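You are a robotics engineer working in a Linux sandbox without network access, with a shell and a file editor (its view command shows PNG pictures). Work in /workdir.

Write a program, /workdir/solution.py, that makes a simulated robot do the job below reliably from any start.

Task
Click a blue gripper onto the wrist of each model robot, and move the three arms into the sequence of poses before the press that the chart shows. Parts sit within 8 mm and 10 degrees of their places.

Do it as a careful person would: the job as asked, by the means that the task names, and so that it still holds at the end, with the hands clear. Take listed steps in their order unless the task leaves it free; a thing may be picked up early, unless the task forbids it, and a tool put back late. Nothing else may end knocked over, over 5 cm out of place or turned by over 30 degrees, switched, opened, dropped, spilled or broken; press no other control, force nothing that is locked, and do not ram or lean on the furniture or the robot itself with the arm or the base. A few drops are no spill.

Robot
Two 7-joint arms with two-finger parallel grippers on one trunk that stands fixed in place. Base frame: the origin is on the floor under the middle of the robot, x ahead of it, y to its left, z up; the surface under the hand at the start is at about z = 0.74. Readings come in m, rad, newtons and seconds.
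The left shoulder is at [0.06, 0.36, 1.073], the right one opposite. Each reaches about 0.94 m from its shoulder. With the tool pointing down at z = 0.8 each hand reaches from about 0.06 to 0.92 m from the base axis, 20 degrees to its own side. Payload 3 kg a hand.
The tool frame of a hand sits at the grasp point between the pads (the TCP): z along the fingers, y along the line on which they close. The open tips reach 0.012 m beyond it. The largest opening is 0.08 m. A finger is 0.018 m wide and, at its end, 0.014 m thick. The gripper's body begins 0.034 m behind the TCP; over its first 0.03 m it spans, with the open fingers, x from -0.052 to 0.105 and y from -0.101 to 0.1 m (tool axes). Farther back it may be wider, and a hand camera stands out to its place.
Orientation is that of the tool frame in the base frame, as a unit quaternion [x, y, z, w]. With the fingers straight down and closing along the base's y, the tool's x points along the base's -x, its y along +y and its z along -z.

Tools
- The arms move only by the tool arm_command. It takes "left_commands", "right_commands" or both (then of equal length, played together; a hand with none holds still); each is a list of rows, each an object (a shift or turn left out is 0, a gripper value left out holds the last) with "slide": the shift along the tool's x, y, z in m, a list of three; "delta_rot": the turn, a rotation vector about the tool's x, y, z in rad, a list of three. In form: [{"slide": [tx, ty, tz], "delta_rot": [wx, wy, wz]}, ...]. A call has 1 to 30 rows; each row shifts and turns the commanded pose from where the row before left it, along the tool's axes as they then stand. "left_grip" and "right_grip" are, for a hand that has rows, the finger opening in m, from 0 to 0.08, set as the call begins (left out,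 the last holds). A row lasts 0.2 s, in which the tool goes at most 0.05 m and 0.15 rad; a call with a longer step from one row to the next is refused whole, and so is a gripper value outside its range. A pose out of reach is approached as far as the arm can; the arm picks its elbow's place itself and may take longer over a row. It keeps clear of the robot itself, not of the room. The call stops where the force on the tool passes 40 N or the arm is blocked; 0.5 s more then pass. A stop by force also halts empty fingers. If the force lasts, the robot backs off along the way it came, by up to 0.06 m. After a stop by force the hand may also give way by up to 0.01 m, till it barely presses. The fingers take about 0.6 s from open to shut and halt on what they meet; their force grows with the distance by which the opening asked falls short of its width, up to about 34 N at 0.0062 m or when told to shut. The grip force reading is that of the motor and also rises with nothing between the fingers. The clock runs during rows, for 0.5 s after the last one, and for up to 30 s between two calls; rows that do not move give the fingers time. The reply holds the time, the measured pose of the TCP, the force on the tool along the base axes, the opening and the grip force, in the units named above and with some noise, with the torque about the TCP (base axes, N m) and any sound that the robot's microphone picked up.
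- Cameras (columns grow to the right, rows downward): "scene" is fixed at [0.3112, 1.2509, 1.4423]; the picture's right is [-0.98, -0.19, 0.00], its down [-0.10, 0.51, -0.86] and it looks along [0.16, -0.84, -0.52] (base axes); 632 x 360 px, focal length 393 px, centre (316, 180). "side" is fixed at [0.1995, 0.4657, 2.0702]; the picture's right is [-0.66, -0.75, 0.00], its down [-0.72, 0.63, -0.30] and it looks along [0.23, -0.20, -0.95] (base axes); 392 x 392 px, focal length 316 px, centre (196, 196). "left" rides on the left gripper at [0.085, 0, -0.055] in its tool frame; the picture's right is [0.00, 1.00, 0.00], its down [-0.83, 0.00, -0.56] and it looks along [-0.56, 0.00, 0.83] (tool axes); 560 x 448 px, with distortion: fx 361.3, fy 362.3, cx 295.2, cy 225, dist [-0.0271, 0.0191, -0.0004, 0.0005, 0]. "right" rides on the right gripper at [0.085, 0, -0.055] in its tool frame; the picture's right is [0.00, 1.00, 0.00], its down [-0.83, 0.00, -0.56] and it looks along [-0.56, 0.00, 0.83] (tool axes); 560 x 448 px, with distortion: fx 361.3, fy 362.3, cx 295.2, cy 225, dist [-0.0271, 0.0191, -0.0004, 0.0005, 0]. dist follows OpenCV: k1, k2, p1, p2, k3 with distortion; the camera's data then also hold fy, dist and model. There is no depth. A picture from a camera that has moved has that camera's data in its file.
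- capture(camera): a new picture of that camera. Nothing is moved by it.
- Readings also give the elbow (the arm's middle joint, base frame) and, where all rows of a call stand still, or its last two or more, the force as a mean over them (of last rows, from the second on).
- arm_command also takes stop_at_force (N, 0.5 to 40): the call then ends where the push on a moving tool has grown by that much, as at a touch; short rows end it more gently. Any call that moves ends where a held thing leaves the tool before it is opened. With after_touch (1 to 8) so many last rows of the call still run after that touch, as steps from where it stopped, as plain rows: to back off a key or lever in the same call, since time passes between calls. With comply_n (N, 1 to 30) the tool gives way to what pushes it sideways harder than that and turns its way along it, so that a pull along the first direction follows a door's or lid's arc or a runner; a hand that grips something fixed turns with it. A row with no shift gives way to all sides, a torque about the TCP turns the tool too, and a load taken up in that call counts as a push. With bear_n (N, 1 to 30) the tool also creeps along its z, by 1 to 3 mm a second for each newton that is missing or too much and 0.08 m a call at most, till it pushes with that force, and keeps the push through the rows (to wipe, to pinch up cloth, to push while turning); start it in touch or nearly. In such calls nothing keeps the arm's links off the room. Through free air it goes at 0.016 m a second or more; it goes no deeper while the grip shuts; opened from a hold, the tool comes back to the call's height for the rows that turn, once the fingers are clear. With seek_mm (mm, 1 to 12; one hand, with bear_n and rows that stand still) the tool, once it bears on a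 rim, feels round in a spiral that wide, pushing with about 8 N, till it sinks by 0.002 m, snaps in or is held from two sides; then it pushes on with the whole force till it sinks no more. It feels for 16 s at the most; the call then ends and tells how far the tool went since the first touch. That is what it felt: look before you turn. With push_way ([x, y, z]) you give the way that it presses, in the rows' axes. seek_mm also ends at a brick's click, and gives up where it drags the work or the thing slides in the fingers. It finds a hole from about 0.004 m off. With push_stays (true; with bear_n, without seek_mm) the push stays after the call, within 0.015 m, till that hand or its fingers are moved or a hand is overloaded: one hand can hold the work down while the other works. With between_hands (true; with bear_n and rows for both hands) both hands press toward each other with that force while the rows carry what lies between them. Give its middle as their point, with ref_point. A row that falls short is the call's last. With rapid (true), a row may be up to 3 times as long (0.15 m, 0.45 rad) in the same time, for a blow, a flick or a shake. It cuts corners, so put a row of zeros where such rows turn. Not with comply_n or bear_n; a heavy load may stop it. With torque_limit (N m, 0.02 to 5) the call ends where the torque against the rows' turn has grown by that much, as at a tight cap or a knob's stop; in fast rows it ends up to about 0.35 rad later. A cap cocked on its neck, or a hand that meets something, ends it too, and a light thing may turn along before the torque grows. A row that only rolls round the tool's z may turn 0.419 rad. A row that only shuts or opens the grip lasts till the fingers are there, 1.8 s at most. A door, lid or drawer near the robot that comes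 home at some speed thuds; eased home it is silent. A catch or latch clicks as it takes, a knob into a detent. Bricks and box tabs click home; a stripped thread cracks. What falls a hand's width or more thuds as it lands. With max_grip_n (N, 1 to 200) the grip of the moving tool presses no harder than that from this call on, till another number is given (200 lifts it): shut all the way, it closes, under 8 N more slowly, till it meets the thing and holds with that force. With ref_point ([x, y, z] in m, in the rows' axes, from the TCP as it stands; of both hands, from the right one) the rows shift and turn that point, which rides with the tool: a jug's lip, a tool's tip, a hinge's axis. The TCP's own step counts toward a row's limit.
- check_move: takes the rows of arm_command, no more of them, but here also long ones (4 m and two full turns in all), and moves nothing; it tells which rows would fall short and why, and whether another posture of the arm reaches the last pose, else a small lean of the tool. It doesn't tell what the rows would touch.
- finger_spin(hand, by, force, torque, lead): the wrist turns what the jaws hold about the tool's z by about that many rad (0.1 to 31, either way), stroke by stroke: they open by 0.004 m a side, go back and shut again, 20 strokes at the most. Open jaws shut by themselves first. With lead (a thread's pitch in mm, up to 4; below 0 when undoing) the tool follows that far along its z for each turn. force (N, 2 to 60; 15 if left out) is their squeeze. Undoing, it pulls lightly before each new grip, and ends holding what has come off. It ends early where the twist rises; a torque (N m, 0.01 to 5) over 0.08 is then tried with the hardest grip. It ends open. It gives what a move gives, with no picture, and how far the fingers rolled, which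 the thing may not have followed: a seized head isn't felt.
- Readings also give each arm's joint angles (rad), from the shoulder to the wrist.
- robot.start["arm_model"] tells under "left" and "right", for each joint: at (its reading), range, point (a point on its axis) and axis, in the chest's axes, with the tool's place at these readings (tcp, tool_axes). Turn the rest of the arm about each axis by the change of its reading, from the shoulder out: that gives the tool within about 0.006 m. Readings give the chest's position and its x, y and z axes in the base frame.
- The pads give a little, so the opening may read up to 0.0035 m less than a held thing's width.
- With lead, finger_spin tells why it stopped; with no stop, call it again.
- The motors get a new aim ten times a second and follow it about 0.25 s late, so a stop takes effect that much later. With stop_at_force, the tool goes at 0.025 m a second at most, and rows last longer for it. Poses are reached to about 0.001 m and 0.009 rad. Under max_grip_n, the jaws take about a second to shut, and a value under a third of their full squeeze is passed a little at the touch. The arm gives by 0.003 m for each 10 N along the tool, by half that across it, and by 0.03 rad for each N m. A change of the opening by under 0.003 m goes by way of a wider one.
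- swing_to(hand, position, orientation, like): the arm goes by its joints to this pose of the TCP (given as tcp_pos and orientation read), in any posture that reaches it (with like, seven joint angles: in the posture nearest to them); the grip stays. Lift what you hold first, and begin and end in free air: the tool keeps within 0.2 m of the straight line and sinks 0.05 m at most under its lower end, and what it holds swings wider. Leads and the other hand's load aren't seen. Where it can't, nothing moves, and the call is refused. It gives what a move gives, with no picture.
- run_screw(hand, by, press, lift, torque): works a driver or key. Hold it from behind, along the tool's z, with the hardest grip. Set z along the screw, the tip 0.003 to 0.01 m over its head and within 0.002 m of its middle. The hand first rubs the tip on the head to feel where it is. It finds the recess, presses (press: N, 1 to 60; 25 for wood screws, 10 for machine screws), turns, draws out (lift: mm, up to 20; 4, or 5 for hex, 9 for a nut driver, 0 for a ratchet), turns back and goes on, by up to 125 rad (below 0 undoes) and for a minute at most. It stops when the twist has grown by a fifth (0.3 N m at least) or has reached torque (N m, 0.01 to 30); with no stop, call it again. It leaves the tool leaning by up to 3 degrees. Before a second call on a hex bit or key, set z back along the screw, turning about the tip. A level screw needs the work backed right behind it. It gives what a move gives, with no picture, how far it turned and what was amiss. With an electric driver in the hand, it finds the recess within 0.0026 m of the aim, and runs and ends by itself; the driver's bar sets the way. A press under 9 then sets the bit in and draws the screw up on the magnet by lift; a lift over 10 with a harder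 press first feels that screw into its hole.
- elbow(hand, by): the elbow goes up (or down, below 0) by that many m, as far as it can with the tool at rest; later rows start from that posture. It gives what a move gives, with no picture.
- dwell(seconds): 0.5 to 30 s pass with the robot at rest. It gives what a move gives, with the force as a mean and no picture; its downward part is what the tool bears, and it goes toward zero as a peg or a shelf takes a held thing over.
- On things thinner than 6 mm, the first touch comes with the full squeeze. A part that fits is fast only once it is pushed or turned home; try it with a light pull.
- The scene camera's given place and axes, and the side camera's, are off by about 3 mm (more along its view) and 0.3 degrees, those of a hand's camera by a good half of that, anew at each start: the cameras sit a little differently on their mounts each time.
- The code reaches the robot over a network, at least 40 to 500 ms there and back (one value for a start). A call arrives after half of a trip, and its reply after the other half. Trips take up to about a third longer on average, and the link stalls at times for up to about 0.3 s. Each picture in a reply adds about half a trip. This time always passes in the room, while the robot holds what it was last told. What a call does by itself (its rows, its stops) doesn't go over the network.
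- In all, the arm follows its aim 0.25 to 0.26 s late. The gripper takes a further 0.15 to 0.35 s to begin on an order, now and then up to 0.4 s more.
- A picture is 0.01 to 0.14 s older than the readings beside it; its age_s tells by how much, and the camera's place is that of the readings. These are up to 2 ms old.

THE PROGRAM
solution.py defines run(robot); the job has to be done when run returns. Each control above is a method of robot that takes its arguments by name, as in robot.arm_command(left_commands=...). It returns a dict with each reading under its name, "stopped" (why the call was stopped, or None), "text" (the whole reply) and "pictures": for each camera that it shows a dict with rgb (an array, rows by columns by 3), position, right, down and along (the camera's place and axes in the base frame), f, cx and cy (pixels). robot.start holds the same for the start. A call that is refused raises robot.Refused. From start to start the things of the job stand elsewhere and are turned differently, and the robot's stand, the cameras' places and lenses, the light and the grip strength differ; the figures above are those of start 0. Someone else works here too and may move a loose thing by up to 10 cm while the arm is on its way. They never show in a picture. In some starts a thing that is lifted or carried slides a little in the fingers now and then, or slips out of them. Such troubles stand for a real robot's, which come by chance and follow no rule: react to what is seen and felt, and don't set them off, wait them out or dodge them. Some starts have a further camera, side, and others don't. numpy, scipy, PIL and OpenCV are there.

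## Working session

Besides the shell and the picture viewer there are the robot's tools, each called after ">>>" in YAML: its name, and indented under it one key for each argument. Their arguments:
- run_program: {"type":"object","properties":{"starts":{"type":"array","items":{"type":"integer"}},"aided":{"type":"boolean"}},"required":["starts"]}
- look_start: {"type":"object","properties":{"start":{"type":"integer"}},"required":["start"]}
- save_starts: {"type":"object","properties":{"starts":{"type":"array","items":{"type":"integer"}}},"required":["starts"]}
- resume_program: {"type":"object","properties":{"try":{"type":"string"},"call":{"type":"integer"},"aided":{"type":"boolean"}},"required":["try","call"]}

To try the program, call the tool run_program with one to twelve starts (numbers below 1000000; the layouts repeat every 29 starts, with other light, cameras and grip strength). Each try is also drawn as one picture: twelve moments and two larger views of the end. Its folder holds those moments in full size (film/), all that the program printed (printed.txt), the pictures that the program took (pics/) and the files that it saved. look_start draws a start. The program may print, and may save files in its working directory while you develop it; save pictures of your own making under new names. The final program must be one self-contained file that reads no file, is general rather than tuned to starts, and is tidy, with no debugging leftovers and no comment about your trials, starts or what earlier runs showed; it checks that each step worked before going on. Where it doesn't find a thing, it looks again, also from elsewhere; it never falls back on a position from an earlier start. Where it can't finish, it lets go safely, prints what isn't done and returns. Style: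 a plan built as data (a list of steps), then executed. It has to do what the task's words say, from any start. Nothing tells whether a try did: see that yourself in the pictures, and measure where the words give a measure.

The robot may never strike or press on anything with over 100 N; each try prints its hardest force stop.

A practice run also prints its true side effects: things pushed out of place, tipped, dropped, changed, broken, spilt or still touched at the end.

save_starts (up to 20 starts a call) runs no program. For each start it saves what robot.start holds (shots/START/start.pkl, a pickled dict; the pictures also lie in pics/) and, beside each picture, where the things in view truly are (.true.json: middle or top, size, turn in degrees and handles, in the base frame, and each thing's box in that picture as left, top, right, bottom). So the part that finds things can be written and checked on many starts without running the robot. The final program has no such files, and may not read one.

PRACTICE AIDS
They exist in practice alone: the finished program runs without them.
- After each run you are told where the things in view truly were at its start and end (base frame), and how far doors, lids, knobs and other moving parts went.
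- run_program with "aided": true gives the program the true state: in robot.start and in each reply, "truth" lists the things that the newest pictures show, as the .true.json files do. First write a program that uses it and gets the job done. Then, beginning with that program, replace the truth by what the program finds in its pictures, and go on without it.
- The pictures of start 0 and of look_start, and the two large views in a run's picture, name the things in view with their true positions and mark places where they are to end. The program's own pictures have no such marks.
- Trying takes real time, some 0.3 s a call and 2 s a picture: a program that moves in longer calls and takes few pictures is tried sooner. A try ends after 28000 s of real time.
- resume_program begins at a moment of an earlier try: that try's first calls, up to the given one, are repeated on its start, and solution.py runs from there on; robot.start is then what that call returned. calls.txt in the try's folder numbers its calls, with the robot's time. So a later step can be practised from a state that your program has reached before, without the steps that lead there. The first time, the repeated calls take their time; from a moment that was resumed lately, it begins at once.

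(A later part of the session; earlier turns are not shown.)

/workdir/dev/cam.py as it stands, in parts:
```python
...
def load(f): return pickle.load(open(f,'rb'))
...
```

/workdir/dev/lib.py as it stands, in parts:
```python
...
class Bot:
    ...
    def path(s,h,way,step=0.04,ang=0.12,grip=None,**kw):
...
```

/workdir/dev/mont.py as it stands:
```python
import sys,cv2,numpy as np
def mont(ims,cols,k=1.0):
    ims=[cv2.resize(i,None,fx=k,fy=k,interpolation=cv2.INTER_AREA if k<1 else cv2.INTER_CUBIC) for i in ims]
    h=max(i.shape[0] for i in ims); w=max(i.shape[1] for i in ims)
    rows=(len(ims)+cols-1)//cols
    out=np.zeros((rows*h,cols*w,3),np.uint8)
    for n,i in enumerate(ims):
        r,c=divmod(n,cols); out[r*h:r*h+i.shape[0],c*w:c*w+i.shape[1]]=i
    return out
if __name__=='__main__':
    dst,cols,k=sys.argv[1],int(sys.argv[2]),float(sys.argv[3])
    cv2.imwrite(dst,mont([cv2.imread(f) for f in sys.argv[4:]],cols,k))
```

>>> run_program:
  starts: [1,4,35,1011]
  aided: true

```text
start 1: the program ran to its end; ended at 35 s after 20 calls; force stops 0; side effects: none; picture: runs/010_start1/film.png
truly, at the start (base frame, m): blue model gripper middle [0.58, 0.25, 0.753], turned -40.0 degrees; blue model gripper middle [0.334, 0.161, 0.753], turned -166.0 degrees; blue model gripper middle [0.576, 0.065, 0.753], turned -7.0 degrees; middle model robot forearm middle [0.395, 0.465, 0.923], turned to 135.0 degrees (shut 45.0, open 135.0); middle model robot wrist middle [0.47, 0.465, 0.932], turned to -90.0 degrees (shut -90.0, open 90.0); right model robot forearm middle [0.395, 0.265, 0.923], turned to 135.0 degrees (shut 45.0, open 135.0); right model robot wrist middle [0.47, 0.265, 0.932], turned to -90.0 degrees (shut -90.0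, open 90.0); middle model robot upper arm middle [0.421, 0.465, 0.867], turned to -45.0 degrees (shut -45.0, open 45.0); left model robot forearm middle [0.395, 0.665, 0.923], turned to 135.0 degrees (shut 45.0, open 135.0); right model robot upper arm middle [0.421, 0.265, 0.867], turned to -45.0 degrees (shut -45.0, open 45.0); left model robot wrist middle [0.47, 0.665, 0.932], turned to -90.0 degrees (shut -90.0, open 90.0); middle model robot turret middle [0.447, 0.465, 0.8], turned to -0.0 degrees (shut -90.0, open 90.0); left model robot upper arm middle [0.421, 0.665, 0.867], turned to -45.0 degrees (shut -45.0, open 45.0); right model robot turret middle [0.447, 0.265, 0.8], turned to -0.0 degrees (shut -90.0, open 90.0)
truly, at the end (base frame, m): blue model gripper middle [0.58, 0.25, 0.753], turned -40.0 degrees; blue model gripper middle [0.334, 0.161, 0.753], turned -166.0 degrees; blue model gripper middle [0.576, 0.065, 0.753], turned -7.0 degrees; right model robot wrist middle [0.47, 0.265, 0.932], turned to -90.0 degrees (shut -90.0, open 90.0); right model robot forearm middle [0.395, 0.265, 0.923], turned to 135.0 degrees (shut 45.0, open 135.0); left model robot forearm middle [0.395, 0.665, 0.923], turned to 135.0 degrees (shut 45.0, open 135.0); right model robot upper arm middle [0.421, 0.265, 0.867], turned to -45.0 degrees (shut -45.0, open 45.0); left model robot wrist middle [0.47, 0.665, 0.932], turned to -90.0 degrees (shut -90.0, open 90.0); middle model robot forearm middle [0.395, 0.465, 0.923], turned to 135.0 degrees (shut 45.0, open 135.0); middle model robot wrist middle [0.47, 0.465, 0.932], turned to -90.0 degrees (shut -90.0, open 90.0); left model robot upper arm middle [0.421, 0.665, 0.867], turned to -45.0 degrees (shut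 -45.0, open 45.0); right model robot turret middle [0.447, 0.265, 0.8], turned to -0.0 degrees (shut -90.0, open 90.0); middle model robot upper arm middle [0.421, 0.465, 0.867], turned to -45.0 degrees (shut -45.0, open 45.0); left model robot turret middle [0.447, 0.665, 0.8], turned to -0.0 degrees (shut -90.0, open 90.0); middle model robot turret middle [0.447, 0.465, 0.8], turned to -0.0 degrees (shut -90.0, open 90.0)
truly, parts that move: middle model robot forearm turns from 45 (shut) to 135 (open) degrees: 135 at the start, 135 to 135 on the way, 135 at the end; middle model robot wrist turns from -90 (shut) to 90 (open) degrees: -90 at the start, -90 to -90 on the way, -90 at the end; right model robot forearm turns from 45 (shut) to 135 (open) degrees: 135 at the start, 135 to 135 on the way, 135 at the end; right model robot wrist turns from -90 (shut) to 90 (open) degrees: -90 at the start, -90 to -90 on the way, -90 at the end; middle model robot upper arm turns from -45 (shut) to 45 (open) degrees: -45 at the start, -45 to -45 on the way, -45 at the end; left model robot forearm turns from 45 (shut) to 135 (open) degrees: 135 at the start, 135 to 135 on the way, 135 at the end; right model robot upper arm turns from -45 (shut) to 45 (open) degrees: -45 at the start, -45 to -45 on the way, -45 at the end; left model robot wrist turns from -90 (shut) to 90 (open) degrees: -90 at the start, -90 to -90 on the way, -90 at the end

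start 4: the program ran to its end; ended at 34 s after 20 calls; force stops 0; side effects: none; picture: runs/010_start4/film.png
truly, at the start (base frame, m): blue model gripper middle [0.456, -0.226, 0.753], turned -49.0 degrees; blue model gripper middle [0.733, -0.207, 0.753], turned -59.0 degrees; blue model gripper middle [0.657, -0.291, 0.753], turned -65.0 degrees; middle model robot forearm middle [0.545, 0.115, 0.923], turned to 135.0 degrees (shut 45.0, open 135.0); middle model robot wrist middle [0.62, 0.115, 0.932], turned to -90.0 degrees (shut -90.0, open 90.0); middle model robot upper arm middle [0.571, 0.115, 0.867], turned to -45.0 degrees (shut -45.0, open 45.0); left model robot forearm middle [0.545, 0.315, 0.923], turned to 135.0 degrees (shut 45.0, open 135.0); left model robot wrist middle [0.62, 0.315, 0.932], turned to -90.0 degrees (shut -90.0, open 90.0); right model robot forearm middle [0.545, -0.085, 0.923], turned to 135.0 degrees (shut 45.0, open 135.0); right model robot wrist middle [0.62, -0.085, 0.932], turned to -90.0 degrees (shut -90.0, open 90.0); left model robot upper arm middle [0.571, 0.315, 0.867], turned to -45.0 degrees (shut -45.0, open 45.0); right model robot upper arm middle [0.571, -0.085, 0.867], turned to -45.0 degrees (shut -45.0, open 45.0); middle model robot turret middle [0.597, 0.115, 0.8], turned to -0.0 degrees (shut -90.0, open 90.0); left model robot turret middle [0.597, 0.315, 0.8], turned to -0.0 degrees (shut -90.0, open 90.0); brown sample box lid flap middle [0.59, -0.492, 0.741], turned to 0.0 degrees (shut 90.0, open 0.0); right model robot turret middle [0.597, -0.085, 0.8], turned to -0.0 degrees (shut -90.0, open 90.0)
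truly, at the end (base frame, m): blue model gripper middle [0.456, -0.226, 0.753], turned -49.0 degrees; blue model gripper middle [0.733, -0.207, 0.753], turned -59.0 degrees; blue model gripper middle [0.657, -0.291, 0.753], turned -65.0 degrees; right model robot wrist middle [0.62, -0.085, 0.932], turned to -90.0 degrees (shut -90.0, open 90.0); right model robot forearm middle [0.545, -0.085, 0.923], turned to 135.0 degrees (shut 45.0, open 135.0); right model robot upper arm middle [0.571, -0.085, 0.867], turned to -45.0 degrees (shut -45.0, open 45.0); middle model robot wrist middle [0.62, 0.115, 0.932], turned to -90.0 degrees (shut -90.0, open 90.0); right model robot turret middle [0.597, -0.085, 0.8], turned to -0.0 degrees (shut -90.0, open 90.0); middle model robot forearm middle [0.545, 0.115, 0.923], turned to 135.0 degrees (shut 45.0, open 135.0); middle model robot upper arm middle [0.571, 0.115, 0.867], turned to -45.0 degrees (shut -45.0, open 45.0); middle model robot turret middle [0.597, 0.115, 0.8], turned to -0.0 degrees (shut -90.0, open 90.0); left model robot forearm middle [0.545, 0.315, 0.923], turned to 135.0 degrees (shut 45.0, open 135.0)
truly, parts that move: middle model robot forearm turns from 45 (shut) to 135 (open) degrees: 135 at the start, 135 to 135 on the way, 135 at the end; middle model robot wrist turns from -90 (shut) to 90 (open) degrees: -90 at the start, -90 to -90 on the way, -90 at the end; middle model robot upper arm turns from -45 (shut) to 45 (open) degrees: -45 at the start, -45 to -45 on the way, -45 at the end; left model robot forearm turns from 45 (shut) to 135 (open) degrees: 135 at the start, 135 to 135 on the way, 135 at the end; left model robot wrist turns from -90 (shut) to 90 (open) degrees: -90 at the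 start, -90 to -90 on the way, -90 at the end; right model robot forearm turns from 45 (shut) to 135 (open) degrees: 135 at the start, 135 to 135 on the way, 135 at the end; right model robot wrist turns from -90 (shut) to 90 (open) degrees: -90 at the start, -90 to -90 on the way, -90 at the end; left model robot upper arm turns from -45 (shut) to 45 (open) degrees: -45 at the start, -45 to -45 on the way, -45 at the end

start 35: the program ran to its end; ended at 38 s after 20 calls; force stops 0; side effects: none; picture: runs/010_start35/film.png
truly, at the start (base frame, m): blue model gripper middle [0.765, -0.072, 0.753], turned -122.0 degrees; blue model gripper middle [0.696, -0.221, 0.753], turned 157.0 degrees; blue model gripper middle [0.438, -0.169, 0.753], turned -56.0 degrees; middle model robot wrist middle [0.52, 0.165, 0.932], turned to -90.0 degrees (shut -90.0, open 90.0); right model robot wrist middle [0.52, -0.035, 0.932], turned to -90.0 degrees (shut -90.0, open 90.0); middle model robot forearm middle [0.445, 0.165, 0.923], turned to 135.0 degrees (shut 45.0, open 135.0); middle model robot upper arm middle [0.471, 0.165, 0.867], turned to -45.0 degrees (shut -45.0, open 45.0); right model robot forearm middle [0.445, -0.035, 0.923], turned to 135.0 degrees (shut 45.0, open 135.0); left model robot wrist middle [0.52, 0.365, 0.932], turned to -90.0 degrees (shut -90.0, open 90.0); right model robot upper arm middle [0.471, -0.035, 0.867], turned to -45.0 degrees (shut -45.0, open 45.0); middle model robot turret middle [0.497, 0.165, 0.8], turned to -0.0 degrees (shut -90.0, open 90.0); left model robot forearm middle [0.445, 0.365, 0.923], turned to 135.0 degrees (shut 45.0, open 135.0); right model robot turret middle [0.497, -0.035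, 0.8], turned to -0.0 degrees (shut -90.0, open 90.0); left model robot upper arm middle [0.471, 0.365, 0.867], turned to -45.0 degrees (shut -45.0, open 45.0); left model robot turret middle [0.497, 0.365, 0.8], turned to -0.0 degrees (shut -90.0, open 90.0)
truly, at the end (base frame, m): blue model gripper middle [0.765, -0.072, 0.753], turned -122.0 degrees; blue model gripper middle [0.696, -0.221, 0.753], turned 157.0 degrees; blue model gripper middle [0.438, -0.169, 0.753], turned -56.0 degrees; right model robot wrist middle [0.52, -0.035, 0.932], turned to -90.0 degrees (shut -90.0, open 90.0); right model robot forearm middle [0.445, -0.035, 0.923], turned to 135.0 degrees (shut 45.0, open 135.0); right model robot upper arm middle [0.471, -0.035, 0.867], turned to -45.0 degrees (shut -45.0, open 45.0); middle model robot wrist middle [0.52, 0.165, 0.932], turned to -90.0 degrees (shut -90.0, open 90.0); right model robot turret middle [0.497, -0.035, 0.8], turned to -0.0 degrees (shut -90.0, open 90.0); middle model robot forearm middle [0.445, 0.165, 0.923], turned to 135.0 degrees (shut 45.0, open 135.0); middle model robot upper arm middle [0.471, 0.165, 0.867], turned to -45.0 degrees (shut -45.0, open 45.0); left model robot forearm middle [0.445, 0.365, 0.923], turned to 135.0 degrees (shut 45.0, open 135.0); left model robot wrist middle [0.52, 0.365, 0.932], turned to -90.0 degrees (shut -90.0, open 90.0); middle model robot turret middle [0.497, 0.165, 0.8], turned to -0.0 degrees (shut -90.0, open 90.0); left model robot upper arm middle [0.471, 0.365, 0.867], turned to -45.0 degrees (shut -45.0, open 45.0)
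truly, parts that move: middle model robot wrist turns from -90 (shut) to 90 (open) degrees: -90 at the start, -90 to -90 on the way, -90 at the end; right model robot wrist turns from -90 (shut) to 90 (open) degrees: -90 at the start, -90 to -90 on the way, -90 at the end; middle model robot forearm turns from 45 (shut) to 135 (open) degrees: 135 at the start, 135 to 135 on the way, 135 at the end; middle model robot upper arm turns from -45 (shut) to 45 (open) degrees: -45 at the start, -45 to -45 on the way, -45 at the end; right model robot forearm turns from 45 (shut) to 135 (open) degrees: 135 at the start, 135 to 135 on the way, 135 at the end; left model robot wrist turns from -90 (shut) to 90 (open) degrees: -90 at the start, -90 to -90 on the way, -90 at the end; right model robot upper arm turns from -45 (shut) to 45 (open) degrees: -45 at the start, -45 to -45 on the way, -45 at the end; middle model robot turret turns from -90 (shut) to 90 (open) degrees: -0 at the start, -0 to -0 on the way, -0 at the end

start 1011: the program ran to its end; ended at 34 s after 20 calls; force stops 0; side effects: none; picture: runs/010_start1011/film.png
truly, at the start (base frame, m): blue model gripper middle [0.344, -0.035, 0.753], turned -174.0 degrees; blue model gripper middle [0.506, -0.064, 0.753], turned -154.0 degrees; blue model gripper middle [0.699, 0.111, 0.753], turned -154.0 degrees; middle model robot wrist middle [0.52, 0.315, 0.932], turned to -90.0 degrees (shut -90.0, open 90.0); middle model robot forearm middle [0.445, 0.315, 0.923], turned to 135.0 degrees (shut 45.0, open 135.0); right model robot wrist middle [0.52, 0.115, 0.932], turned to -90.0 degrees (shut -90.0, open 90.0); right model robot forearm middle [0.445, 0.115, 0.923], turned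 to 135.0 degrees (shut 45.0, open 135.0); middle model robot upper arm middle [0.471, 0.315, 0.867], turned to -45.0 degrees (shut -45.0, open 45.0); right model robot upper arm middle [0.471, 0.115, 0.867], turned to -45.0 degrees (shut -45.0, open 45.0); left model robot wrist middle [0.52, 0.515, 0.932], turned to -90.0 degrees (shut -90.0, open 90.0); left model robot forearm middle [0.445, 0.515, 0.923], turned to 135.0 degrees (shut 45.0, open 135.0); middle model robot turret middle [0.497, 0.315, 0.8], turned to -0.0 degrees (shut -90.0, open 90.0); right model robot turret middle [0.497, 0.115, 0.8], turned to -0.0 degrees (shut -90.0, open 90.0); left model robot upper arm middle [0.471, 0.515, 0.867], turned to -45.0 degrees (shut -45.0, open 45.0)
truly, at the end (base frame, m): blue model gripper middle [0.344, -0.035, 0.753], turned -174.0 degrees; blue model gripper middle [0.506, -0.064, 0.753], turned -154.0 degrees; blue model gripper middle [0.699, 0.111, 0.753], turned -154.0 degrees; right model robot wrist middle [0.52, 0.115, 0.932], turned to -90.0 degrees (shut -90.0, open 90.0); right model robot forearm middle [0.445, 0.115, 0.923], turned to 135.0 degrees (shut 45.0, open 135.0); right model robot upper arm middle [0.471, 0.115, 0.867], turned to -45.0 degrees (shut -45.0, open 45.0); left model robot forearm middle [0.445, 0.515, 0.923], turned to 135.0 degrees (shut 45.0, open 135.0); left model robot wrist middle [0.52, 0.515, 0.932], turned to -90.0 degrees (shut -90.0, open 90.0); middle model robot wrist middle [0.52, 0.315, 0.932], turned to -90.0 degrees (shut -90.0, open 90.0); right model robot turret middle [0.497, 0.115, 0.8], turned to -0.0 degrees (shut -90.0, open 90.0); middle model robot forearm middle [0.445, 0.315, 0.923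], turned to 135.0 degrees (shut 45.0, open 135.0); left model robot upper arm middle [0.471, 0.515, 0.867], turned to -45.0 degrees (shut -45.0, open 45.0); middle model robot upper arm middle [0.471, 0.315, 0.867], turned to -45.0 degrees (shut -45.0, open 45.0); middle model robot turret middle [0.497, 0.315, 0.8], turned to -0.0 degrees (shut -90.0, open 90.0); left model robot turret middle [0.497, 0.515, 0.8], turned to -0.0 degrees (shut -90.0, open 90.0)
truly, parts that move: middle model robot wrist turns from -90 (shut) to 90 (open) degrees: -90 at the start, -90 to -90 on the way, -90 at the end; middle model robot forearm turns from 45 (shut) to 135 (open) degrees: 135 at the start, 135 to 135 on the way, 135 at the end; right model robot wrist turns from -90 (shut) to 90 (open) degrees: -90 at the start, -90 to -90 on the way, -90 at the end; right model robot forearm turns from 45 (shut) to 135 (open) degrees: 135 at the start, 135 to 135 on the way, 135 at the end; middle model robot upper arm turns from -45 (shut) to 45 (open) degrees: -45 at the start, -45 to -45 on the way, -45 at the end; right model robot upper arm turns from -45 (shut) to 45 (open) degrees: -45 at the start, -45 to -45 on the way, -45 at the end; left model robot wrist turns from -90 (shut) to 90 (open) degrees: -90 at the start, -90 to -90 on the way, -90 at the end; left model robot forearm turns from 45 (shut) to 135 (open) degrees: 135 at the start, 135 to 135 on the way, 135 at the end
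```

```bash
cd /workdir; python3 - <<'E'
import sys; sys.path.insert(0,'dev')
from cam import *
from mont import mont
ims=[]
for s,names in [(1,['ov_l','l0','r1','chart']),(4,['ov_r','l1','r2','chart']),(35,['ov_l','l2','r0','chart']),(1011,['ov_r','l0','r1','chart'])]:
    d=load(f'runs/010_start{s}/survey.pkl')
    for n in names: ims.append(cv2.rotate(d[n]['rgb'][...,::-1].copy(),cv2.ROTATE_180))
    print(s,[ (l['left_joint angles'],l['right_joint angles']) for l in d['log'][-1:]], d['l0']['f'],d['l0']['cx'],d['l0']['dist'])
cv2.imwrite('v/a.png',mont(ims,4,0.85))
E
```

```text
1 [([-0.4, -0.555, -0.272, 2.388, -0.15, 1.295, -0.595], [0.452, 0.562, 0.724, 1.339, -0.372, 1.374, -1.627])] 361.3 295.2 [-0.0271  0.0191 -0.0004  0.0005  0.    ]
4 [([-0.002, -0.661, -0.585, 2.379, -0.354, 1.349, -0.405], [0.14, 0.094, 0.264, 1.878, -0.03, 1.176, -2.382])] 361.3 295.2 [-0.0271  0.0191 -0.0004  0.0005  0.    ]
35 [([-0.045, -0.642, -0.55, 2.379, -0.326, 1.34, -0.426], [0.449, -0.11, 0.106, 2.122, 0.012, 1.126, -2.246])] 361.3 295.2 [-0.0271  0.0191 -0.0004  0.0005  0.    ]
1011 [([-0.237, -0.585, -0.407, 2.386, -0.23, 1.309, -0.527], [0.288, 0.201, 0.522, 1.768, -0.103, 1.199, -1.96])] 361.3 295.2 [-0.0271  0.0191 -0.0004  0.0005  0.    ]
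```

View /workdir/v/a.png

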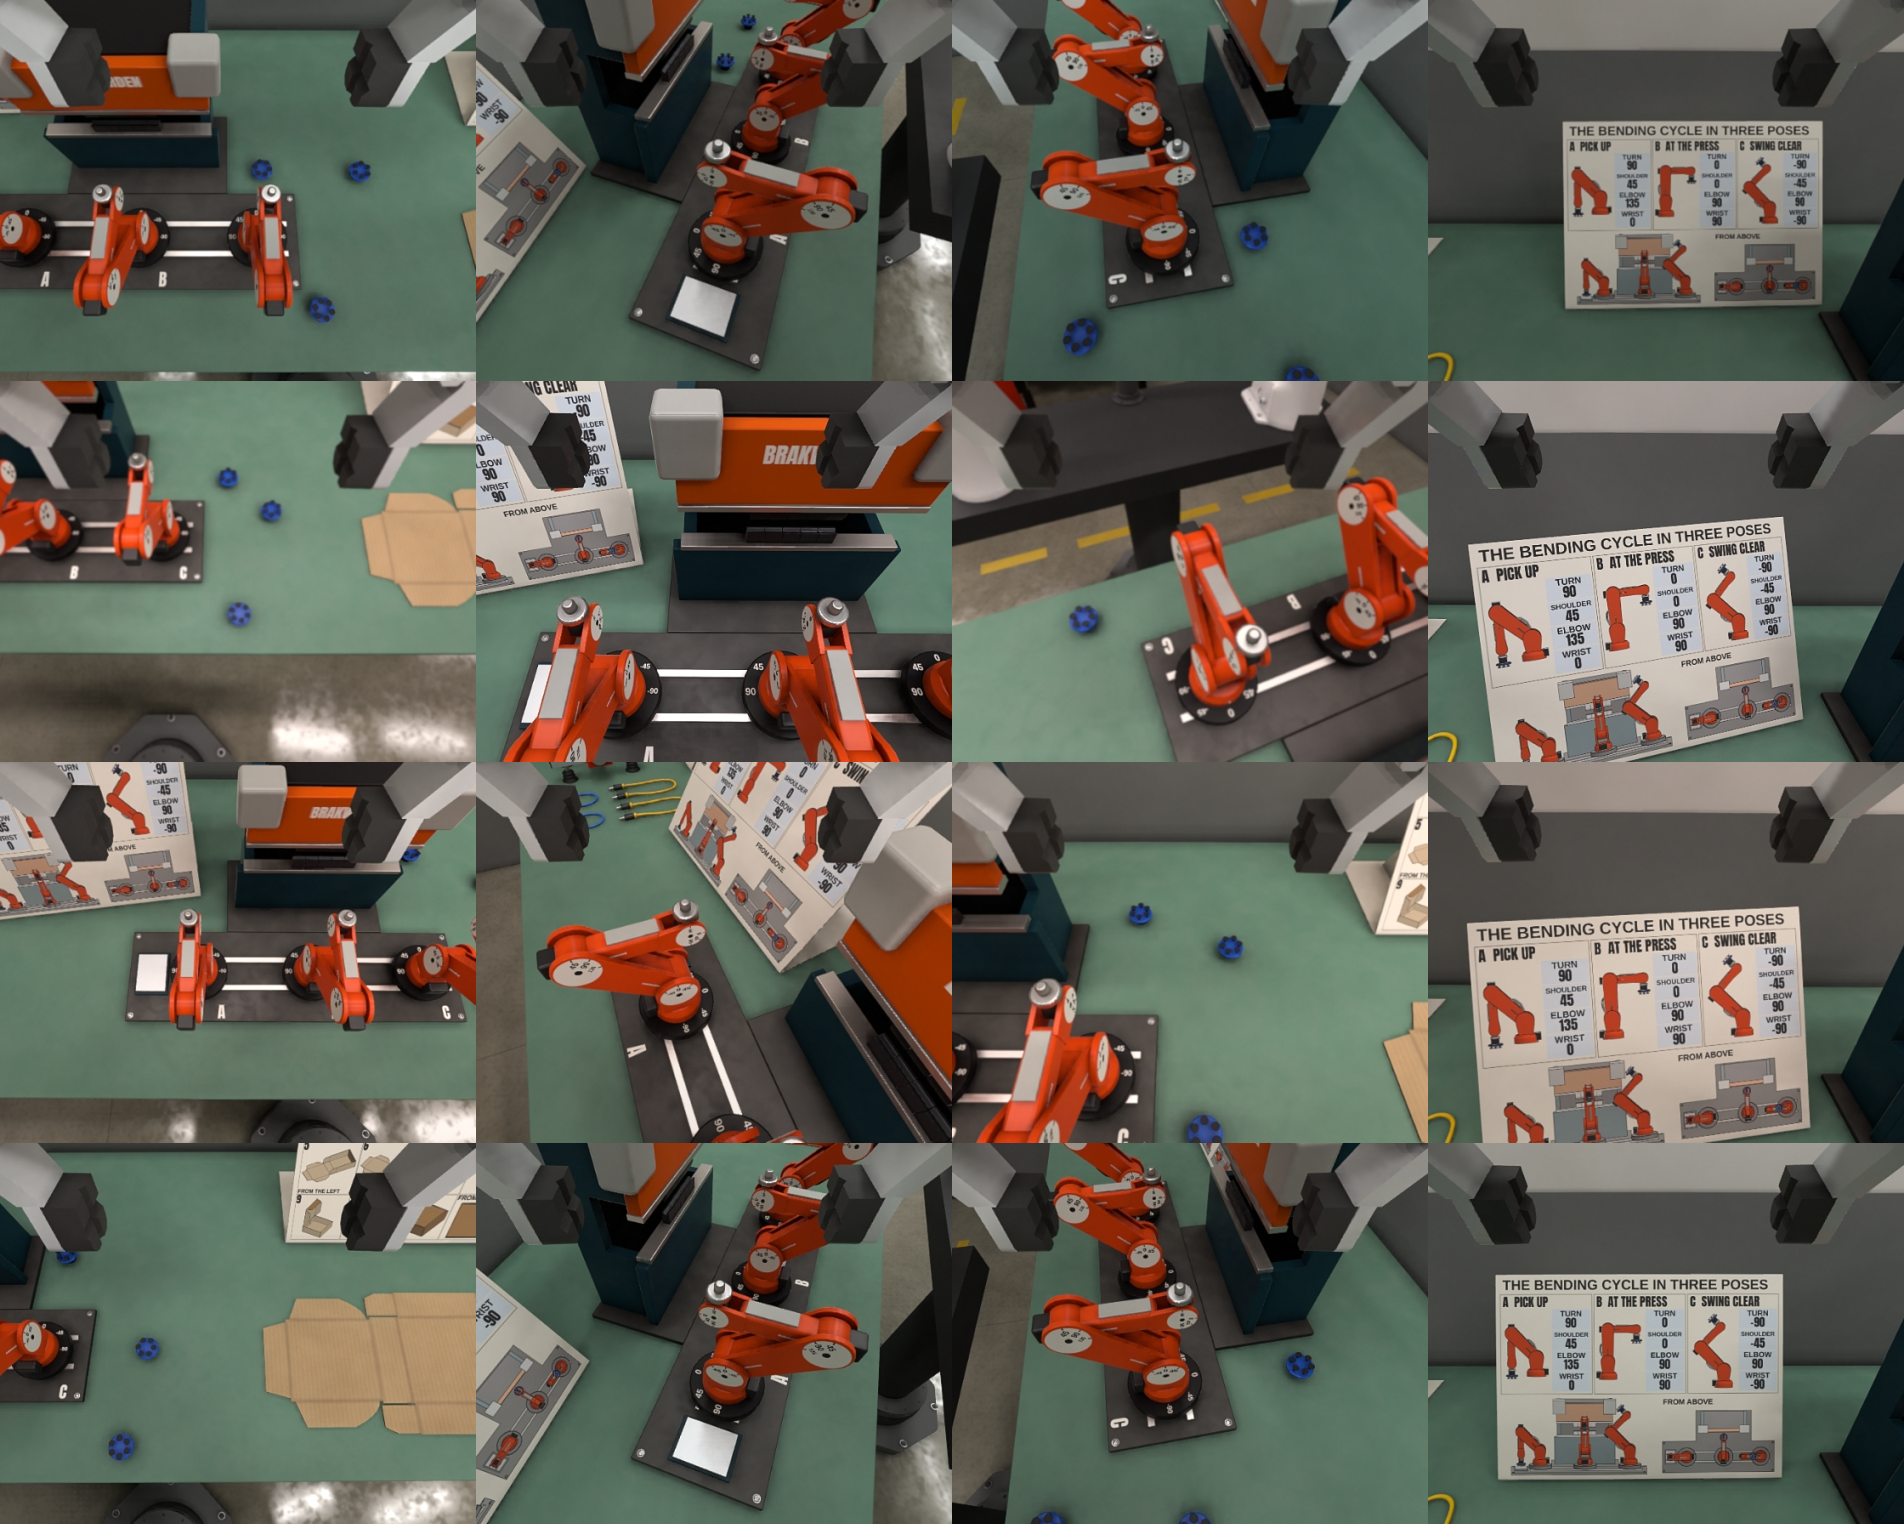

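```bash
cd /workdir; mkdir -p parts; cat > parts/10_head.py <<'E'
"""Clicks a blue gripper onto each of three model robots, then poses them as the chart shows.

The models are found by the dials on their joints. Every grasp is chosen at run time from a
set of hand postures by reach and clearance, and every step is checked before the next one.
"""
import itertools
from collections import namedtuple

import cv2
import numpy as np
from scipy.optimize import least_squares
from scipy.spatial.transform import Rotation

# ---------------------------------------------------------------------------------------------
# The job. A pose is (turn, shoulder, elbow, wrist) in degrees, as on the chart and the dials.
# ---------------------------------------------------------------------------------------------

FOLDED = (0, -45, 135, -90)
CHART = {"A": (90, 45, 135, 0), "B": (0, 0, 90, 90), "C": (-90, -45, 90, -90)}
JOINT_RANGE = np.array([(-90, 90), (-45, 45), (45, 135), (-90, 90)], float)
POSE_TOLERANCE = np.array([2.5, 2.5, 2.5, 5.0])

# ---------------------------------------------------------------------------------------------
# Sizes in metres. The cell's frame lies on the floor under the axis of model B, x to the press.
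# ---------------------------------------------------------------------------------------------

TABLE_Z = 0.74
PLATE_Z = 0.748
SHOULDER_Z = 0.838
MODEL_Y = {"A": 0.2, "B": 0.0, "C": -0.2}
UPPER_ARM, FOREARM = 0.12, 0.105
DIALS = ((0.0225, 0.0270), (0.0200, 0.0195), (0.0145, 0.0135))  # radius, offset from mid-plane
FLANGE_FACE = 0.025  # from the wrist's pivot
PIN_LENGTH = 0.009
DISC_RADIUS, DISC_THICKNESS = 0.020, 0.004
DISC_HEIGHT = 0.014  # the disc's middle over the foot of the blue gripper's socket
CUP_HEIGHT = 0.012  # the cups' lips over the disc's middle
DISC_REACH = FLANGE_FACE + DISC_HEIGHT

UP = np.array([0.0, 0.0, 1.0])
DOWN = np.diag([-1.0, 1.0, -1.0])  # the tool's axes with the fingers straight down


class Trouble(Exception):
    """A step that could not be done."""


def turn(axis, degrees):
    c, s = np.cos(np.radians(degrees)), np.sin(np.radians(degrees))
    return np.array({"x": [[1, 0, 0], [0, c, -s], [0, s, c]],
                     "y": [[c, 0, s], [0, 1, 0], [-s, 0, c]],
                     "z": [[c, -s, 0], [s, c, 0], [0, 0, 1]]}[axis], float)


def unit(vector):
    return vector / np.linalg.norm(vector, axis=-1, keepdims=True)


def across(axis):
    """Two unit vectors square to the axis and to each other."""
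    first = unit(np.cross(axis, np.eye(3)[np.argmin(np.abs(axis))]))
    return first, np.cross(axis, first)


def circle(centre, axis, radius, count=48):
    first, second = across(axis)
    angles = np.linspace(0, 2 * np.pi, count, endpoint=False)[:, None]
    return centre + radius * (np.cos(angles) * first + np.sin(angles) * second)


class Pose(namedtuple("Pose", "point axes")):
    """A place and its axes (the columns) in the base frame."""

    def at(self, local):
        return self.point + np.asarray(local, float) @ self.axes.T

    def local(self, points):
        return (points - self.point) @ self.axes

    def shifted(self, shift):
        return Pose(self.point + shift, self.axes)

    def backed(self, distance):
        return self.shifted(-distance * self.axes[:, 2])


def cell_frame(x, y, yaw):
    return Pose(np.array([x, y, 0.0]), turn("z", yaw))


def links(cell, name, joints):
    """Frames of a model's shoulder, elbow, wrist and blue disc: y along the hinge, z outward."""
    plane = cell.axes @ turn("z", joints[0])
    point, frames = cell.at([0, MODEL_Y[name], SHOULDER_Z]), []
    for lean, length in zip(np.cumsum(joints[1:]), (UPPER_ARM, FOREARM, DISC_REACH)):
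        frames.append(Pose(point, plane @ turn("y", lean)))
        point = frames[-1].at([0, 0, length])
    return frames + [Pose(point, frames[-1].axes)]


E
cat > parts/20_vision.py <<'E'
# ---------------------------------------------------------------------------------------------
# Seeing
# ---------------------------------------------------------------------------------------------

class View:
    """One picture of a hand's camera. The mount is that camera's shared, fitted error."""

    def __init__(self, picture, hand, mount):
        self.hand, self.mount = hand, mount
        self.given = Pose(np.array(picture["position"], float),
                          np.array([picture[k] for k in ("right", "down", "along")], float).T)
        self.focal = np.array([picture["f"], picture.get("fy", picture["f"])], float)
        self.centre = np.array([picture["cx"], picture["cy"]], float)
        self.distortion = np.array(picture.get("dist", np.zeros(5)), float)
        red, green, blue = cv2.split(cv2.GaussianBlur(picture["rgb"].astype(np.float32), (0, 0), 0.6))
        self.size = np.array(red.shape[::-1])
        self.light = np.minimum(np.minimum(red, green), blue)
        self.orange = ((red > 1.9 * green + 5) & (red > 2.2 * blue + 5)).astype(np.float32)
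        self.blueness = blue - np.maximum(1.15 * green, red)
        self.blue = (self.blueness > 12) & (blue > 1.5 * green)

    def camera(self, mount=None):
        mount = self.mount if mount is None else mount
        return Pose(self.given.at(mount[:3]), self.given.axes @ Rotation.from_rotvec(mount[3:]).as_matrix())

    def project(self, points, mount=None):
        local = self.camera(mount).local(np.asarray(points, float))
        x, y = np.moveaxis(local[..., :2] / np.maximum(local[..., 2:], 1e-3), -1, 0)
        k1, k2, p1, p2, k3 = self.distortion
        r2 = np.minimum(x * x + y * y, 2.0)
        gain = 1 + r2 * (k1 + r2 * (k2 + r2 * k3))
        flat = np.stack([x * gain + 2 * p1 * x * y + p2 * (r2 + 2 * x * x),
                         y * gain + 2 * p2 * x * y + p1 * (r2 + 2 * y * y)], -1)
        return flat * self.focal + self.centre

    def on_level(self, pixel, height):
        """The point at this height that the pixel shows."""
        flat = cv2.undistortPoints(((pixel - self.centre) / self.focal).reshape(1, 1, 2), np.eye(3), self.distortion)
        camera = self.camera()
        ray = camera.axes @ np.append(flat.ravel(), 1)
        return camera.point + ray * (height - camera.point[2]) / min(ray[2], -1e-3)

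    def shows(self, pixels, margin=0):
        return np.all((pixels >= margin) & (pixels <= self.size - 1 - margin), axis=-1)

    def sample(self, image, points):
        """The image's values where the points appear; NaN outside the picture."""
        pixels = self.project(points)
        column, row = np.moveaxis(np.rint(np.clip(pixels, 0, self.size - 1)).astype(int), -1, 0)
        return np.where(self.shows(pixels), image[row, column], np.nan)


def core_points(cell, name, joints):
    """Points inside a model's orange parts."""
    shoulder, elbow, _, _ = links(cell, name, joints)
    return np.vstack([shoulder.point - np.outer([0.03, 0.045], UP),
                      shoulder.at(np.outer(np.linspace(0.025, 0.1, 6), UP)),
                      elbow.at(np.outer(np.linspace(0.03, 0.09, 5), UP))])


def search_cell(views):
    """The cell's rough place: where three folded models cover orange and the gaps between don't."""
    xs, ys = np.meshgrid(np.arange(0.3, 0.8, 0.005), np.arange(-0.3, 0.75, 0.005))
    shifts = np.stack([xs.ravel(), ys.ravel(), np.zeros(xs.size)], -1)[:, None]
    best = (0.0, None)
    for yaw in (0, -6, 6, -12, 12):
        cell = cell_frame(0, 0, yaw)
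        core = np.vstack([core_points(cell, name, FOLDED) for name in MODEL_Y])
        gaps = np.vstack([core[::2] + side * cell.axes[:, 1] for side in (-0.07, 0.07)])
        score = 0
        for view in views:
            orange = cv2.GaussianBlur(view.orange, (0, 0), 3)
            score = score + np.nansum(view.sample(orange, shifts + core) - 0.3, axis=1)
            score = score - np.nansum(view.sample(orange, shifts + gaps), axis=1)
        if score.max() > best[0]:
            best = (score.max(), np.append(shifts[score.argmax(), 0, :2], yaw))
    return best[1] if best[0] > 12 else None


def match_dial(view, centre, normal, radius, reach):
    """The pixel of a dial's middle, looked for within reach of the expected place, or None."""
    sight = view.camera().point - centre
    if unit(sight) @ normal < 0.3 or not view.shows(view.project(circle(centre, normal, radius, 8))).all():
        return None
    step = 0.0005
    first, second = across(normal)
    size, slack = int((radius + 0.0012) / step), int(reach / step)
    u, v = np.meshgrid(*2 * [np.arange(-size - slack, size + slack + 1) * step])
    pixels = view.project(centre + u[..., None] * first + v[..., None] * second).astype(np.float32)
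    patch = cv2.remap(view.light, pixels[..., 0], pixels[..., 1], cv2.INTER_LINEAR)
    distance = np.hypot(u, v)[slack:-slack, slack:-slack]
    face = cv2.GaussianBlur(((distance > 0.12 * radius) & (distance < radius)).astype(np.float32), (0, 0), 1.5)
    weight = (distance < 0.35 * radius) + 0.5 * (np.abs(distance - radius + 0.001) < 0.0022)
    score = np.nan_to_num(cv2.matchTemplate(patch, face, cv2.TM_CCOEFF_NORMED, mask=weight.astype(np.float32)),
                          nan=0, posinf=0, neginf=0)
    row, column = np.unravel_index(score.argmax(), score.shape)
    if score[row, column] < 0.6 or not (0 < row < 2 * slack and 0 < column < 2 * slack):
        return None
    offset = [index - slack + 0.5 * (a - c) / min(a - 2 * b + c, -1e-6) for index, (a, b, c) in
              ((column, score[row, column - 1:column + 2]), (row, score[row - 1:row + 2, column]))]
    return view.project(centre + step * (offset[0] * first + offset[1] * second))


Sighting = namedtuple("Sighting", "view name joint side pixel")


def dial_centre(frames, joint, side):
    return frames[joint].at([0, side * DIALS[joint][1], 0])


def sight_dials(views, cell, poses, reach):
    found = []
    for name, joints in poses.items():
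        frames = links(cell, name, joints)
        for view, joint, side in itertools.product(views, range(3), (-1, 1)):
            pixel = match_dial(view, dial_centre(frames, joint, side), side * frames[joint].axes[:, 1],
                               DIALS[joint][0], reach)
            if pixel is not None:
                found.append(Sighting(view, name, joint, side, pixel))
    return found


def dial_misses(sightings, cell, poses, mounts=None):
    frames = {name: links(cell, name, joints) for name, joints in poses.items()}
    return np.array([s.view.project(dial_centre(frames[s.name], s.joint, s.side), mounts and mounts[s.view.hand])
                     - s.pixel for s in sightings]).reshape(-1, 2)


def fit_cell(views, place, poses, mounts):
    """Refines the cell's place and, in place, both cameras' mounts. Also returns the dials that agree."""
    spread = np.tile([0.002] * 3 + [0.004] * 3, 2)

    def unpack(values):
        errors = values[3:] * spread
        return cell_frame(*values[:3]), {"left": errors[:6], "right": errors[6:]}

    def misses(values):
        cell, trial = unpack(values)
        return np.append(dial_misses(sightings, cell, poses, trial).ravel() / 0.4, values[3:])

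    values = np.append(place, np.zeros(12))
    for reach in (0.014, 0.006, 0.004):
        sightings = sight_dials(views, cell_frame(*values[:3]), poses, reach)
        values = least_squares(misses, values, loss="soft_l1", f_scale=1.5, x_scale=[0.001, 0.001, 0.2] + [1] * 12).x
        for hand, mount in unpack(values)[1].items():
            mounts[hand][:] = mount
    cell = cell_frame(*values[:3])
    errors = np.linalg.norm(dial_misses(sightings, cell, poses), axis=1)
    return cell, [s for s, error in zip(sightings, errors) if error < 2]


E
cat > dev/build.sh <<'E'
#!/bin/bash
cd /workdir; cat parts/*.py > main.py
E
chmod +x dev/build.sh; dev/build.sh
cat > dev/t_cell.py <<'E'
import sys,pickle,time; sys.path.insert(0,'.')
import main as M
from main import *
np.set_printoptions(precision=2,suppress=True,linewidth=160)
ALL=[]
for s in (1,4,35,1011):
    d=pickle.load(open(f'runs/010_start{s}/survey.pkl','rb'))
    mounts={'left':np.zeros(6),'right':np.zeros(6)}
    V={n:View(d[n],h,mounts[h]) for n,h in [('ov_l','left'),('ov_r','right'),('l0','left'),('l1','left'),('l2','left'),('r0','right'),('r1','right'),('r2','right')]}
    t=time.time(); place=search_cell([V['ov_l'],V['ov_r']]); t1=time.time()
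    poses={n:FOLDED for n in 'ABC'}
    cell,S=fit_cell(list(V.values()),place,poses,mounts)
    e=dial_misses(S,cell,poses)
    print(s,'coarse',(place[:2]-d['B'][:2])*1000,place[2],'fine',(cell.point-d['B'])[:2]*1000,'yaw %.2f'%np.degrees(cell.axes[1,0]),len(S),'rms %.2f'%e.std(),mounts['left']*1000,mounts['right']*1000,'t %.1f %.1f'%(t1-t,time.time()-t1))
    ALL.append((S,d['B']))
def res(v):
    M.DIALS=((0.0225,v[0]/1000),(0.02,v[1]/1000),(0.0145,v[2]/1000)); out=[]
    for k,(S,B) in enumerate(ALL):
        m=v[3+12*k:15+12*k]; sp=np.tile([0.002]*3+[0.004]*3,2)
        out+= [dial_misses(S,cell_frame(B[0],B[1],0),poses,{'left':(m*sp)[:6],'right':(m*sp)[6:]}).ravel()/0.4,m]
    return np.concatenate(out)
r=least_squares(res,np.r_[27,19.5,13.5,np.zeros(48)],loss='soft_l1'); print(r.x[:3],r.fun.std()*0.4); print(r.x[3:].reshape(-1,6))
E
python3 dev/t_cell.py
```

```text
1 coarse [-35.  15.] 6.0 fine [-30.13  10.39] yaw 6.95 1 rms 0.00 [ 0. -0. -0.  0.  0. -0.] [-0. -0.  0.  0. -0. -0.] t 2.1 0.5
4 coarse [-5. 15.] 6.0 fine [0.27 0.67] yaw -0.09 24 rms 0.39 [ 0.4  -1.38 -0.55 -5.11  4.41 -3.12] [-0.62 -0.12 -2.02 -1.26 -0.5   0.12] t 2.2 0.7
35 coarse [-20.  15.] 0.0 fine [-20.  15.] yaw 0.00 0 rms nan [0. 0. 0. 0. 0. 0.] [0. 0. 0. 0. 0. 0.] t 2.1 0.4
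1011 coarse [-15. -15.] 0.0 fine [-0.84  0.78] yaw -0.02 25 rms 0.54 [ 0.21 -2.53  3.83 -3.89  3.1   4.38] [ 1.46 -1.13  4.71 -5.44 -1.98 -1.69] t 2.1 0.7
[25.57 18.27 12.78] 0.4382709738719925
[[-0.   -0.   -0.   -0.   -0.   -0.  ]
 [-1.04 -0.    0.26 -0.   -0.51 -0.01]
 [ 0.13 -0.18 -1.39 -0.69  0.86 -0.8 ]
 [-0.4   0.22 -1.2  -0.09 -0.03 -0.22]
 [ 0.    0.    0.   -0.    0.   -0.  ]
 [-0.    0.   -0.    0.   -0.   -0.  ]
 [-0.1  -0.76  1.59 -0.88  0.81  0.54]
 [ 0.11 -0.06  2.07 -0.74 -0.12  0.2 ]]
numpy/_core/_methods.py:222: RuntimeWarning: Degrees of freedom <= 0 for slice
  ret = _var(a, axis=axis, dtype=dtype, out=out, ddof=ddof,
numpy/_core/_methods.py:180: RuntimeWarning: invalid value encountered in divide
  arrmean = um.true_divide(arrmean, div, out=arrmean,
numpy/_core/_methods.py:214: RuntimeWarning: invalid value encountered in scalar divide
  ret = ret.dtype.type(ret / rcount)
```

```bash
cd /workdir; python3 - <<'E'
s=open('parts/20_vision.py').read()
a=s.index('def core_points'); b=s.index('def match_dial')
s=s[:a]+'''def shell_points(cell, name, joints):
    """Points just inside the outline of a model's orange parts."""
    shoulder, elbow, wrist, _ = links(cell, name, joints)
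    points = [circle(shoulder.point - 0.05 * UP, UP, 0.026, 6)]
    for frame, (radius, offset) in zip((shoulder, elbow, wrist), DIALS):
        for side in (-1, 1):
            points.append(circle(frame.at([0, side * (offset - 0.002), 0]), frame.axes[:, 1], radius - 0.002, 4))
    points += [shoulder.at([(x, y, 0.06) for x in (-0.016, 0.016) for y in (-0.015, 0.015)]),
               elbow.at([(0, y, 0.06) for y in (-0.009, 0.009)])]
    return np.vstack(points)


def search_cell(views):
    """The cell's rough place: where three folded models cover orange and the gaps between don't."""
    xs, ys = np.meshgrid(np.arange(0.3, 0.8, 0.005), np.arange(-0.3, 0.75, 0.005))
    shifts = np.stack([xs.ravel(), ys.ravel(), np.zeros(xs.size)], -1)[:, None]
    best = (0.0, None)
    for yaw in (0, -5, 5, -10, 10):
        cell = cell_frame(0, 0, yaw)
        shell = np.vstack([shell_points(cell, name, FOLDED) for name in MODEL_Y])
        gaps = np.vstack([shell[::5] + side * cell.axes[:, 1] for side in (-0.1, 0.1)])
        score = sum(np.nansum(view.sample(view.body, shifts + shell) - 0.5, axis=1)
                    - np.nansum(view.sample(view.body, shifts + gaps), axis=1) for view in views)
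        if score.max() > best[0]:
            best = (score.max(), np.append(shifts[score.argmax(), 0, :2], yaw))
    print("coarse",best[0])
    return best[1] if best[0] > 12 else None


'''+s[b:]
s=s.replace('''        self.orange = ((red > 1.9 * green + 5) & (red > 2.2 * blue + 5)).astype(np.float32)
''','''        orange = ((red > 1.7 * green + 5) & (red > 2.0 * blue + 5)).astype(np.float32)
        filled = cv2.morphologyEx(orange, cv2.MORPH_CLOSE, cv2.getStructuringElement(cv2.MORPH_ELLIPSE, (25, 25)))
        self.body = cv2.GaussianBlur(filled, (0, 0), 2)
''')
open('parts/20_vision.py','w').write(s)
s=open('parts/10_head.py').read()
s=s.replace("((0.0225, 0.0270), (0.0200, 0.0195), (0.0145, 0.0135))","((0.0225, 0.0255), (0.0200, 0.0183), (0.0145, 0.0128))")
open('parts/10_head.py','w').write(s)
E
dev/build.sh; python3 dev/t_cell.py
```

```text
coarse 22.800278
1 coarse [-5.  0.] 0.0 fine [-0.32  0.34] yaw -0.12 22 rms 0.21 [ 1.07  0.4   2.34 -1.53  0.88  0.08] [-1.38 -0.5   0.66 -0.84 -1.26  5.43] t 5.0 0.5
coarse 40.310093
4 coarse [-5.  0.] 0.0 fine [0.59 0.69] yaw -0.05 24 rms 0.45 [ 0.96 -0.42 -1.04 -4.18  2.36 -2.96] [-1.34  1.43 -3.57  1.81  0.51  0.47] t 4.7 0.7
coarse 39.716175
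35 coarse [0. 0.] 0.0 fine [-0.02 -0.24] yaw -0.12 24 rms 0.23 [ 0.81 -2.36  0.15 -5.55  1.61 -1.64] [-0.14  0.73 -1.41 -1.16 -0.29 -0.49] t 4.8 0.6
coarse 39.099865
1011 coarse [0. 0.] 0.0 fine [-0.53  0.38] yaw 0.05 26 rms 0.27 [-0.01 -1.7   2.4  -3.08  3.21  2.61] [ 0.57  0.03  3.78 -3.09 -0.63 -0.63] t 4.5 0.7
[25.73 18.2  12.84] 0.40683701440352654
[[ 0.51  0.12  1.26 -0.57  0.16 -0.37]
 [-1.2  -0.2   0.58 -0.04  0.1   1.5 ]
 [ 0.12 -0.19 -1.37 -0.71  0.89 -0.79]
 [-0.41  0.19 -1.15 -0.12 -0.02 -0.2 ]
 [ 0.3  -1.17 -0.14 -1.27  0.69 -0.47]
 [-0.39  0.64 -0.8  -0.01  0.25  0.05]
 [-0.02 -0.73  1.56 -0.81  0.67  0.49]
 [ 0.11 -0.09  2.12 -0.78 -0.14  0.24]]
```

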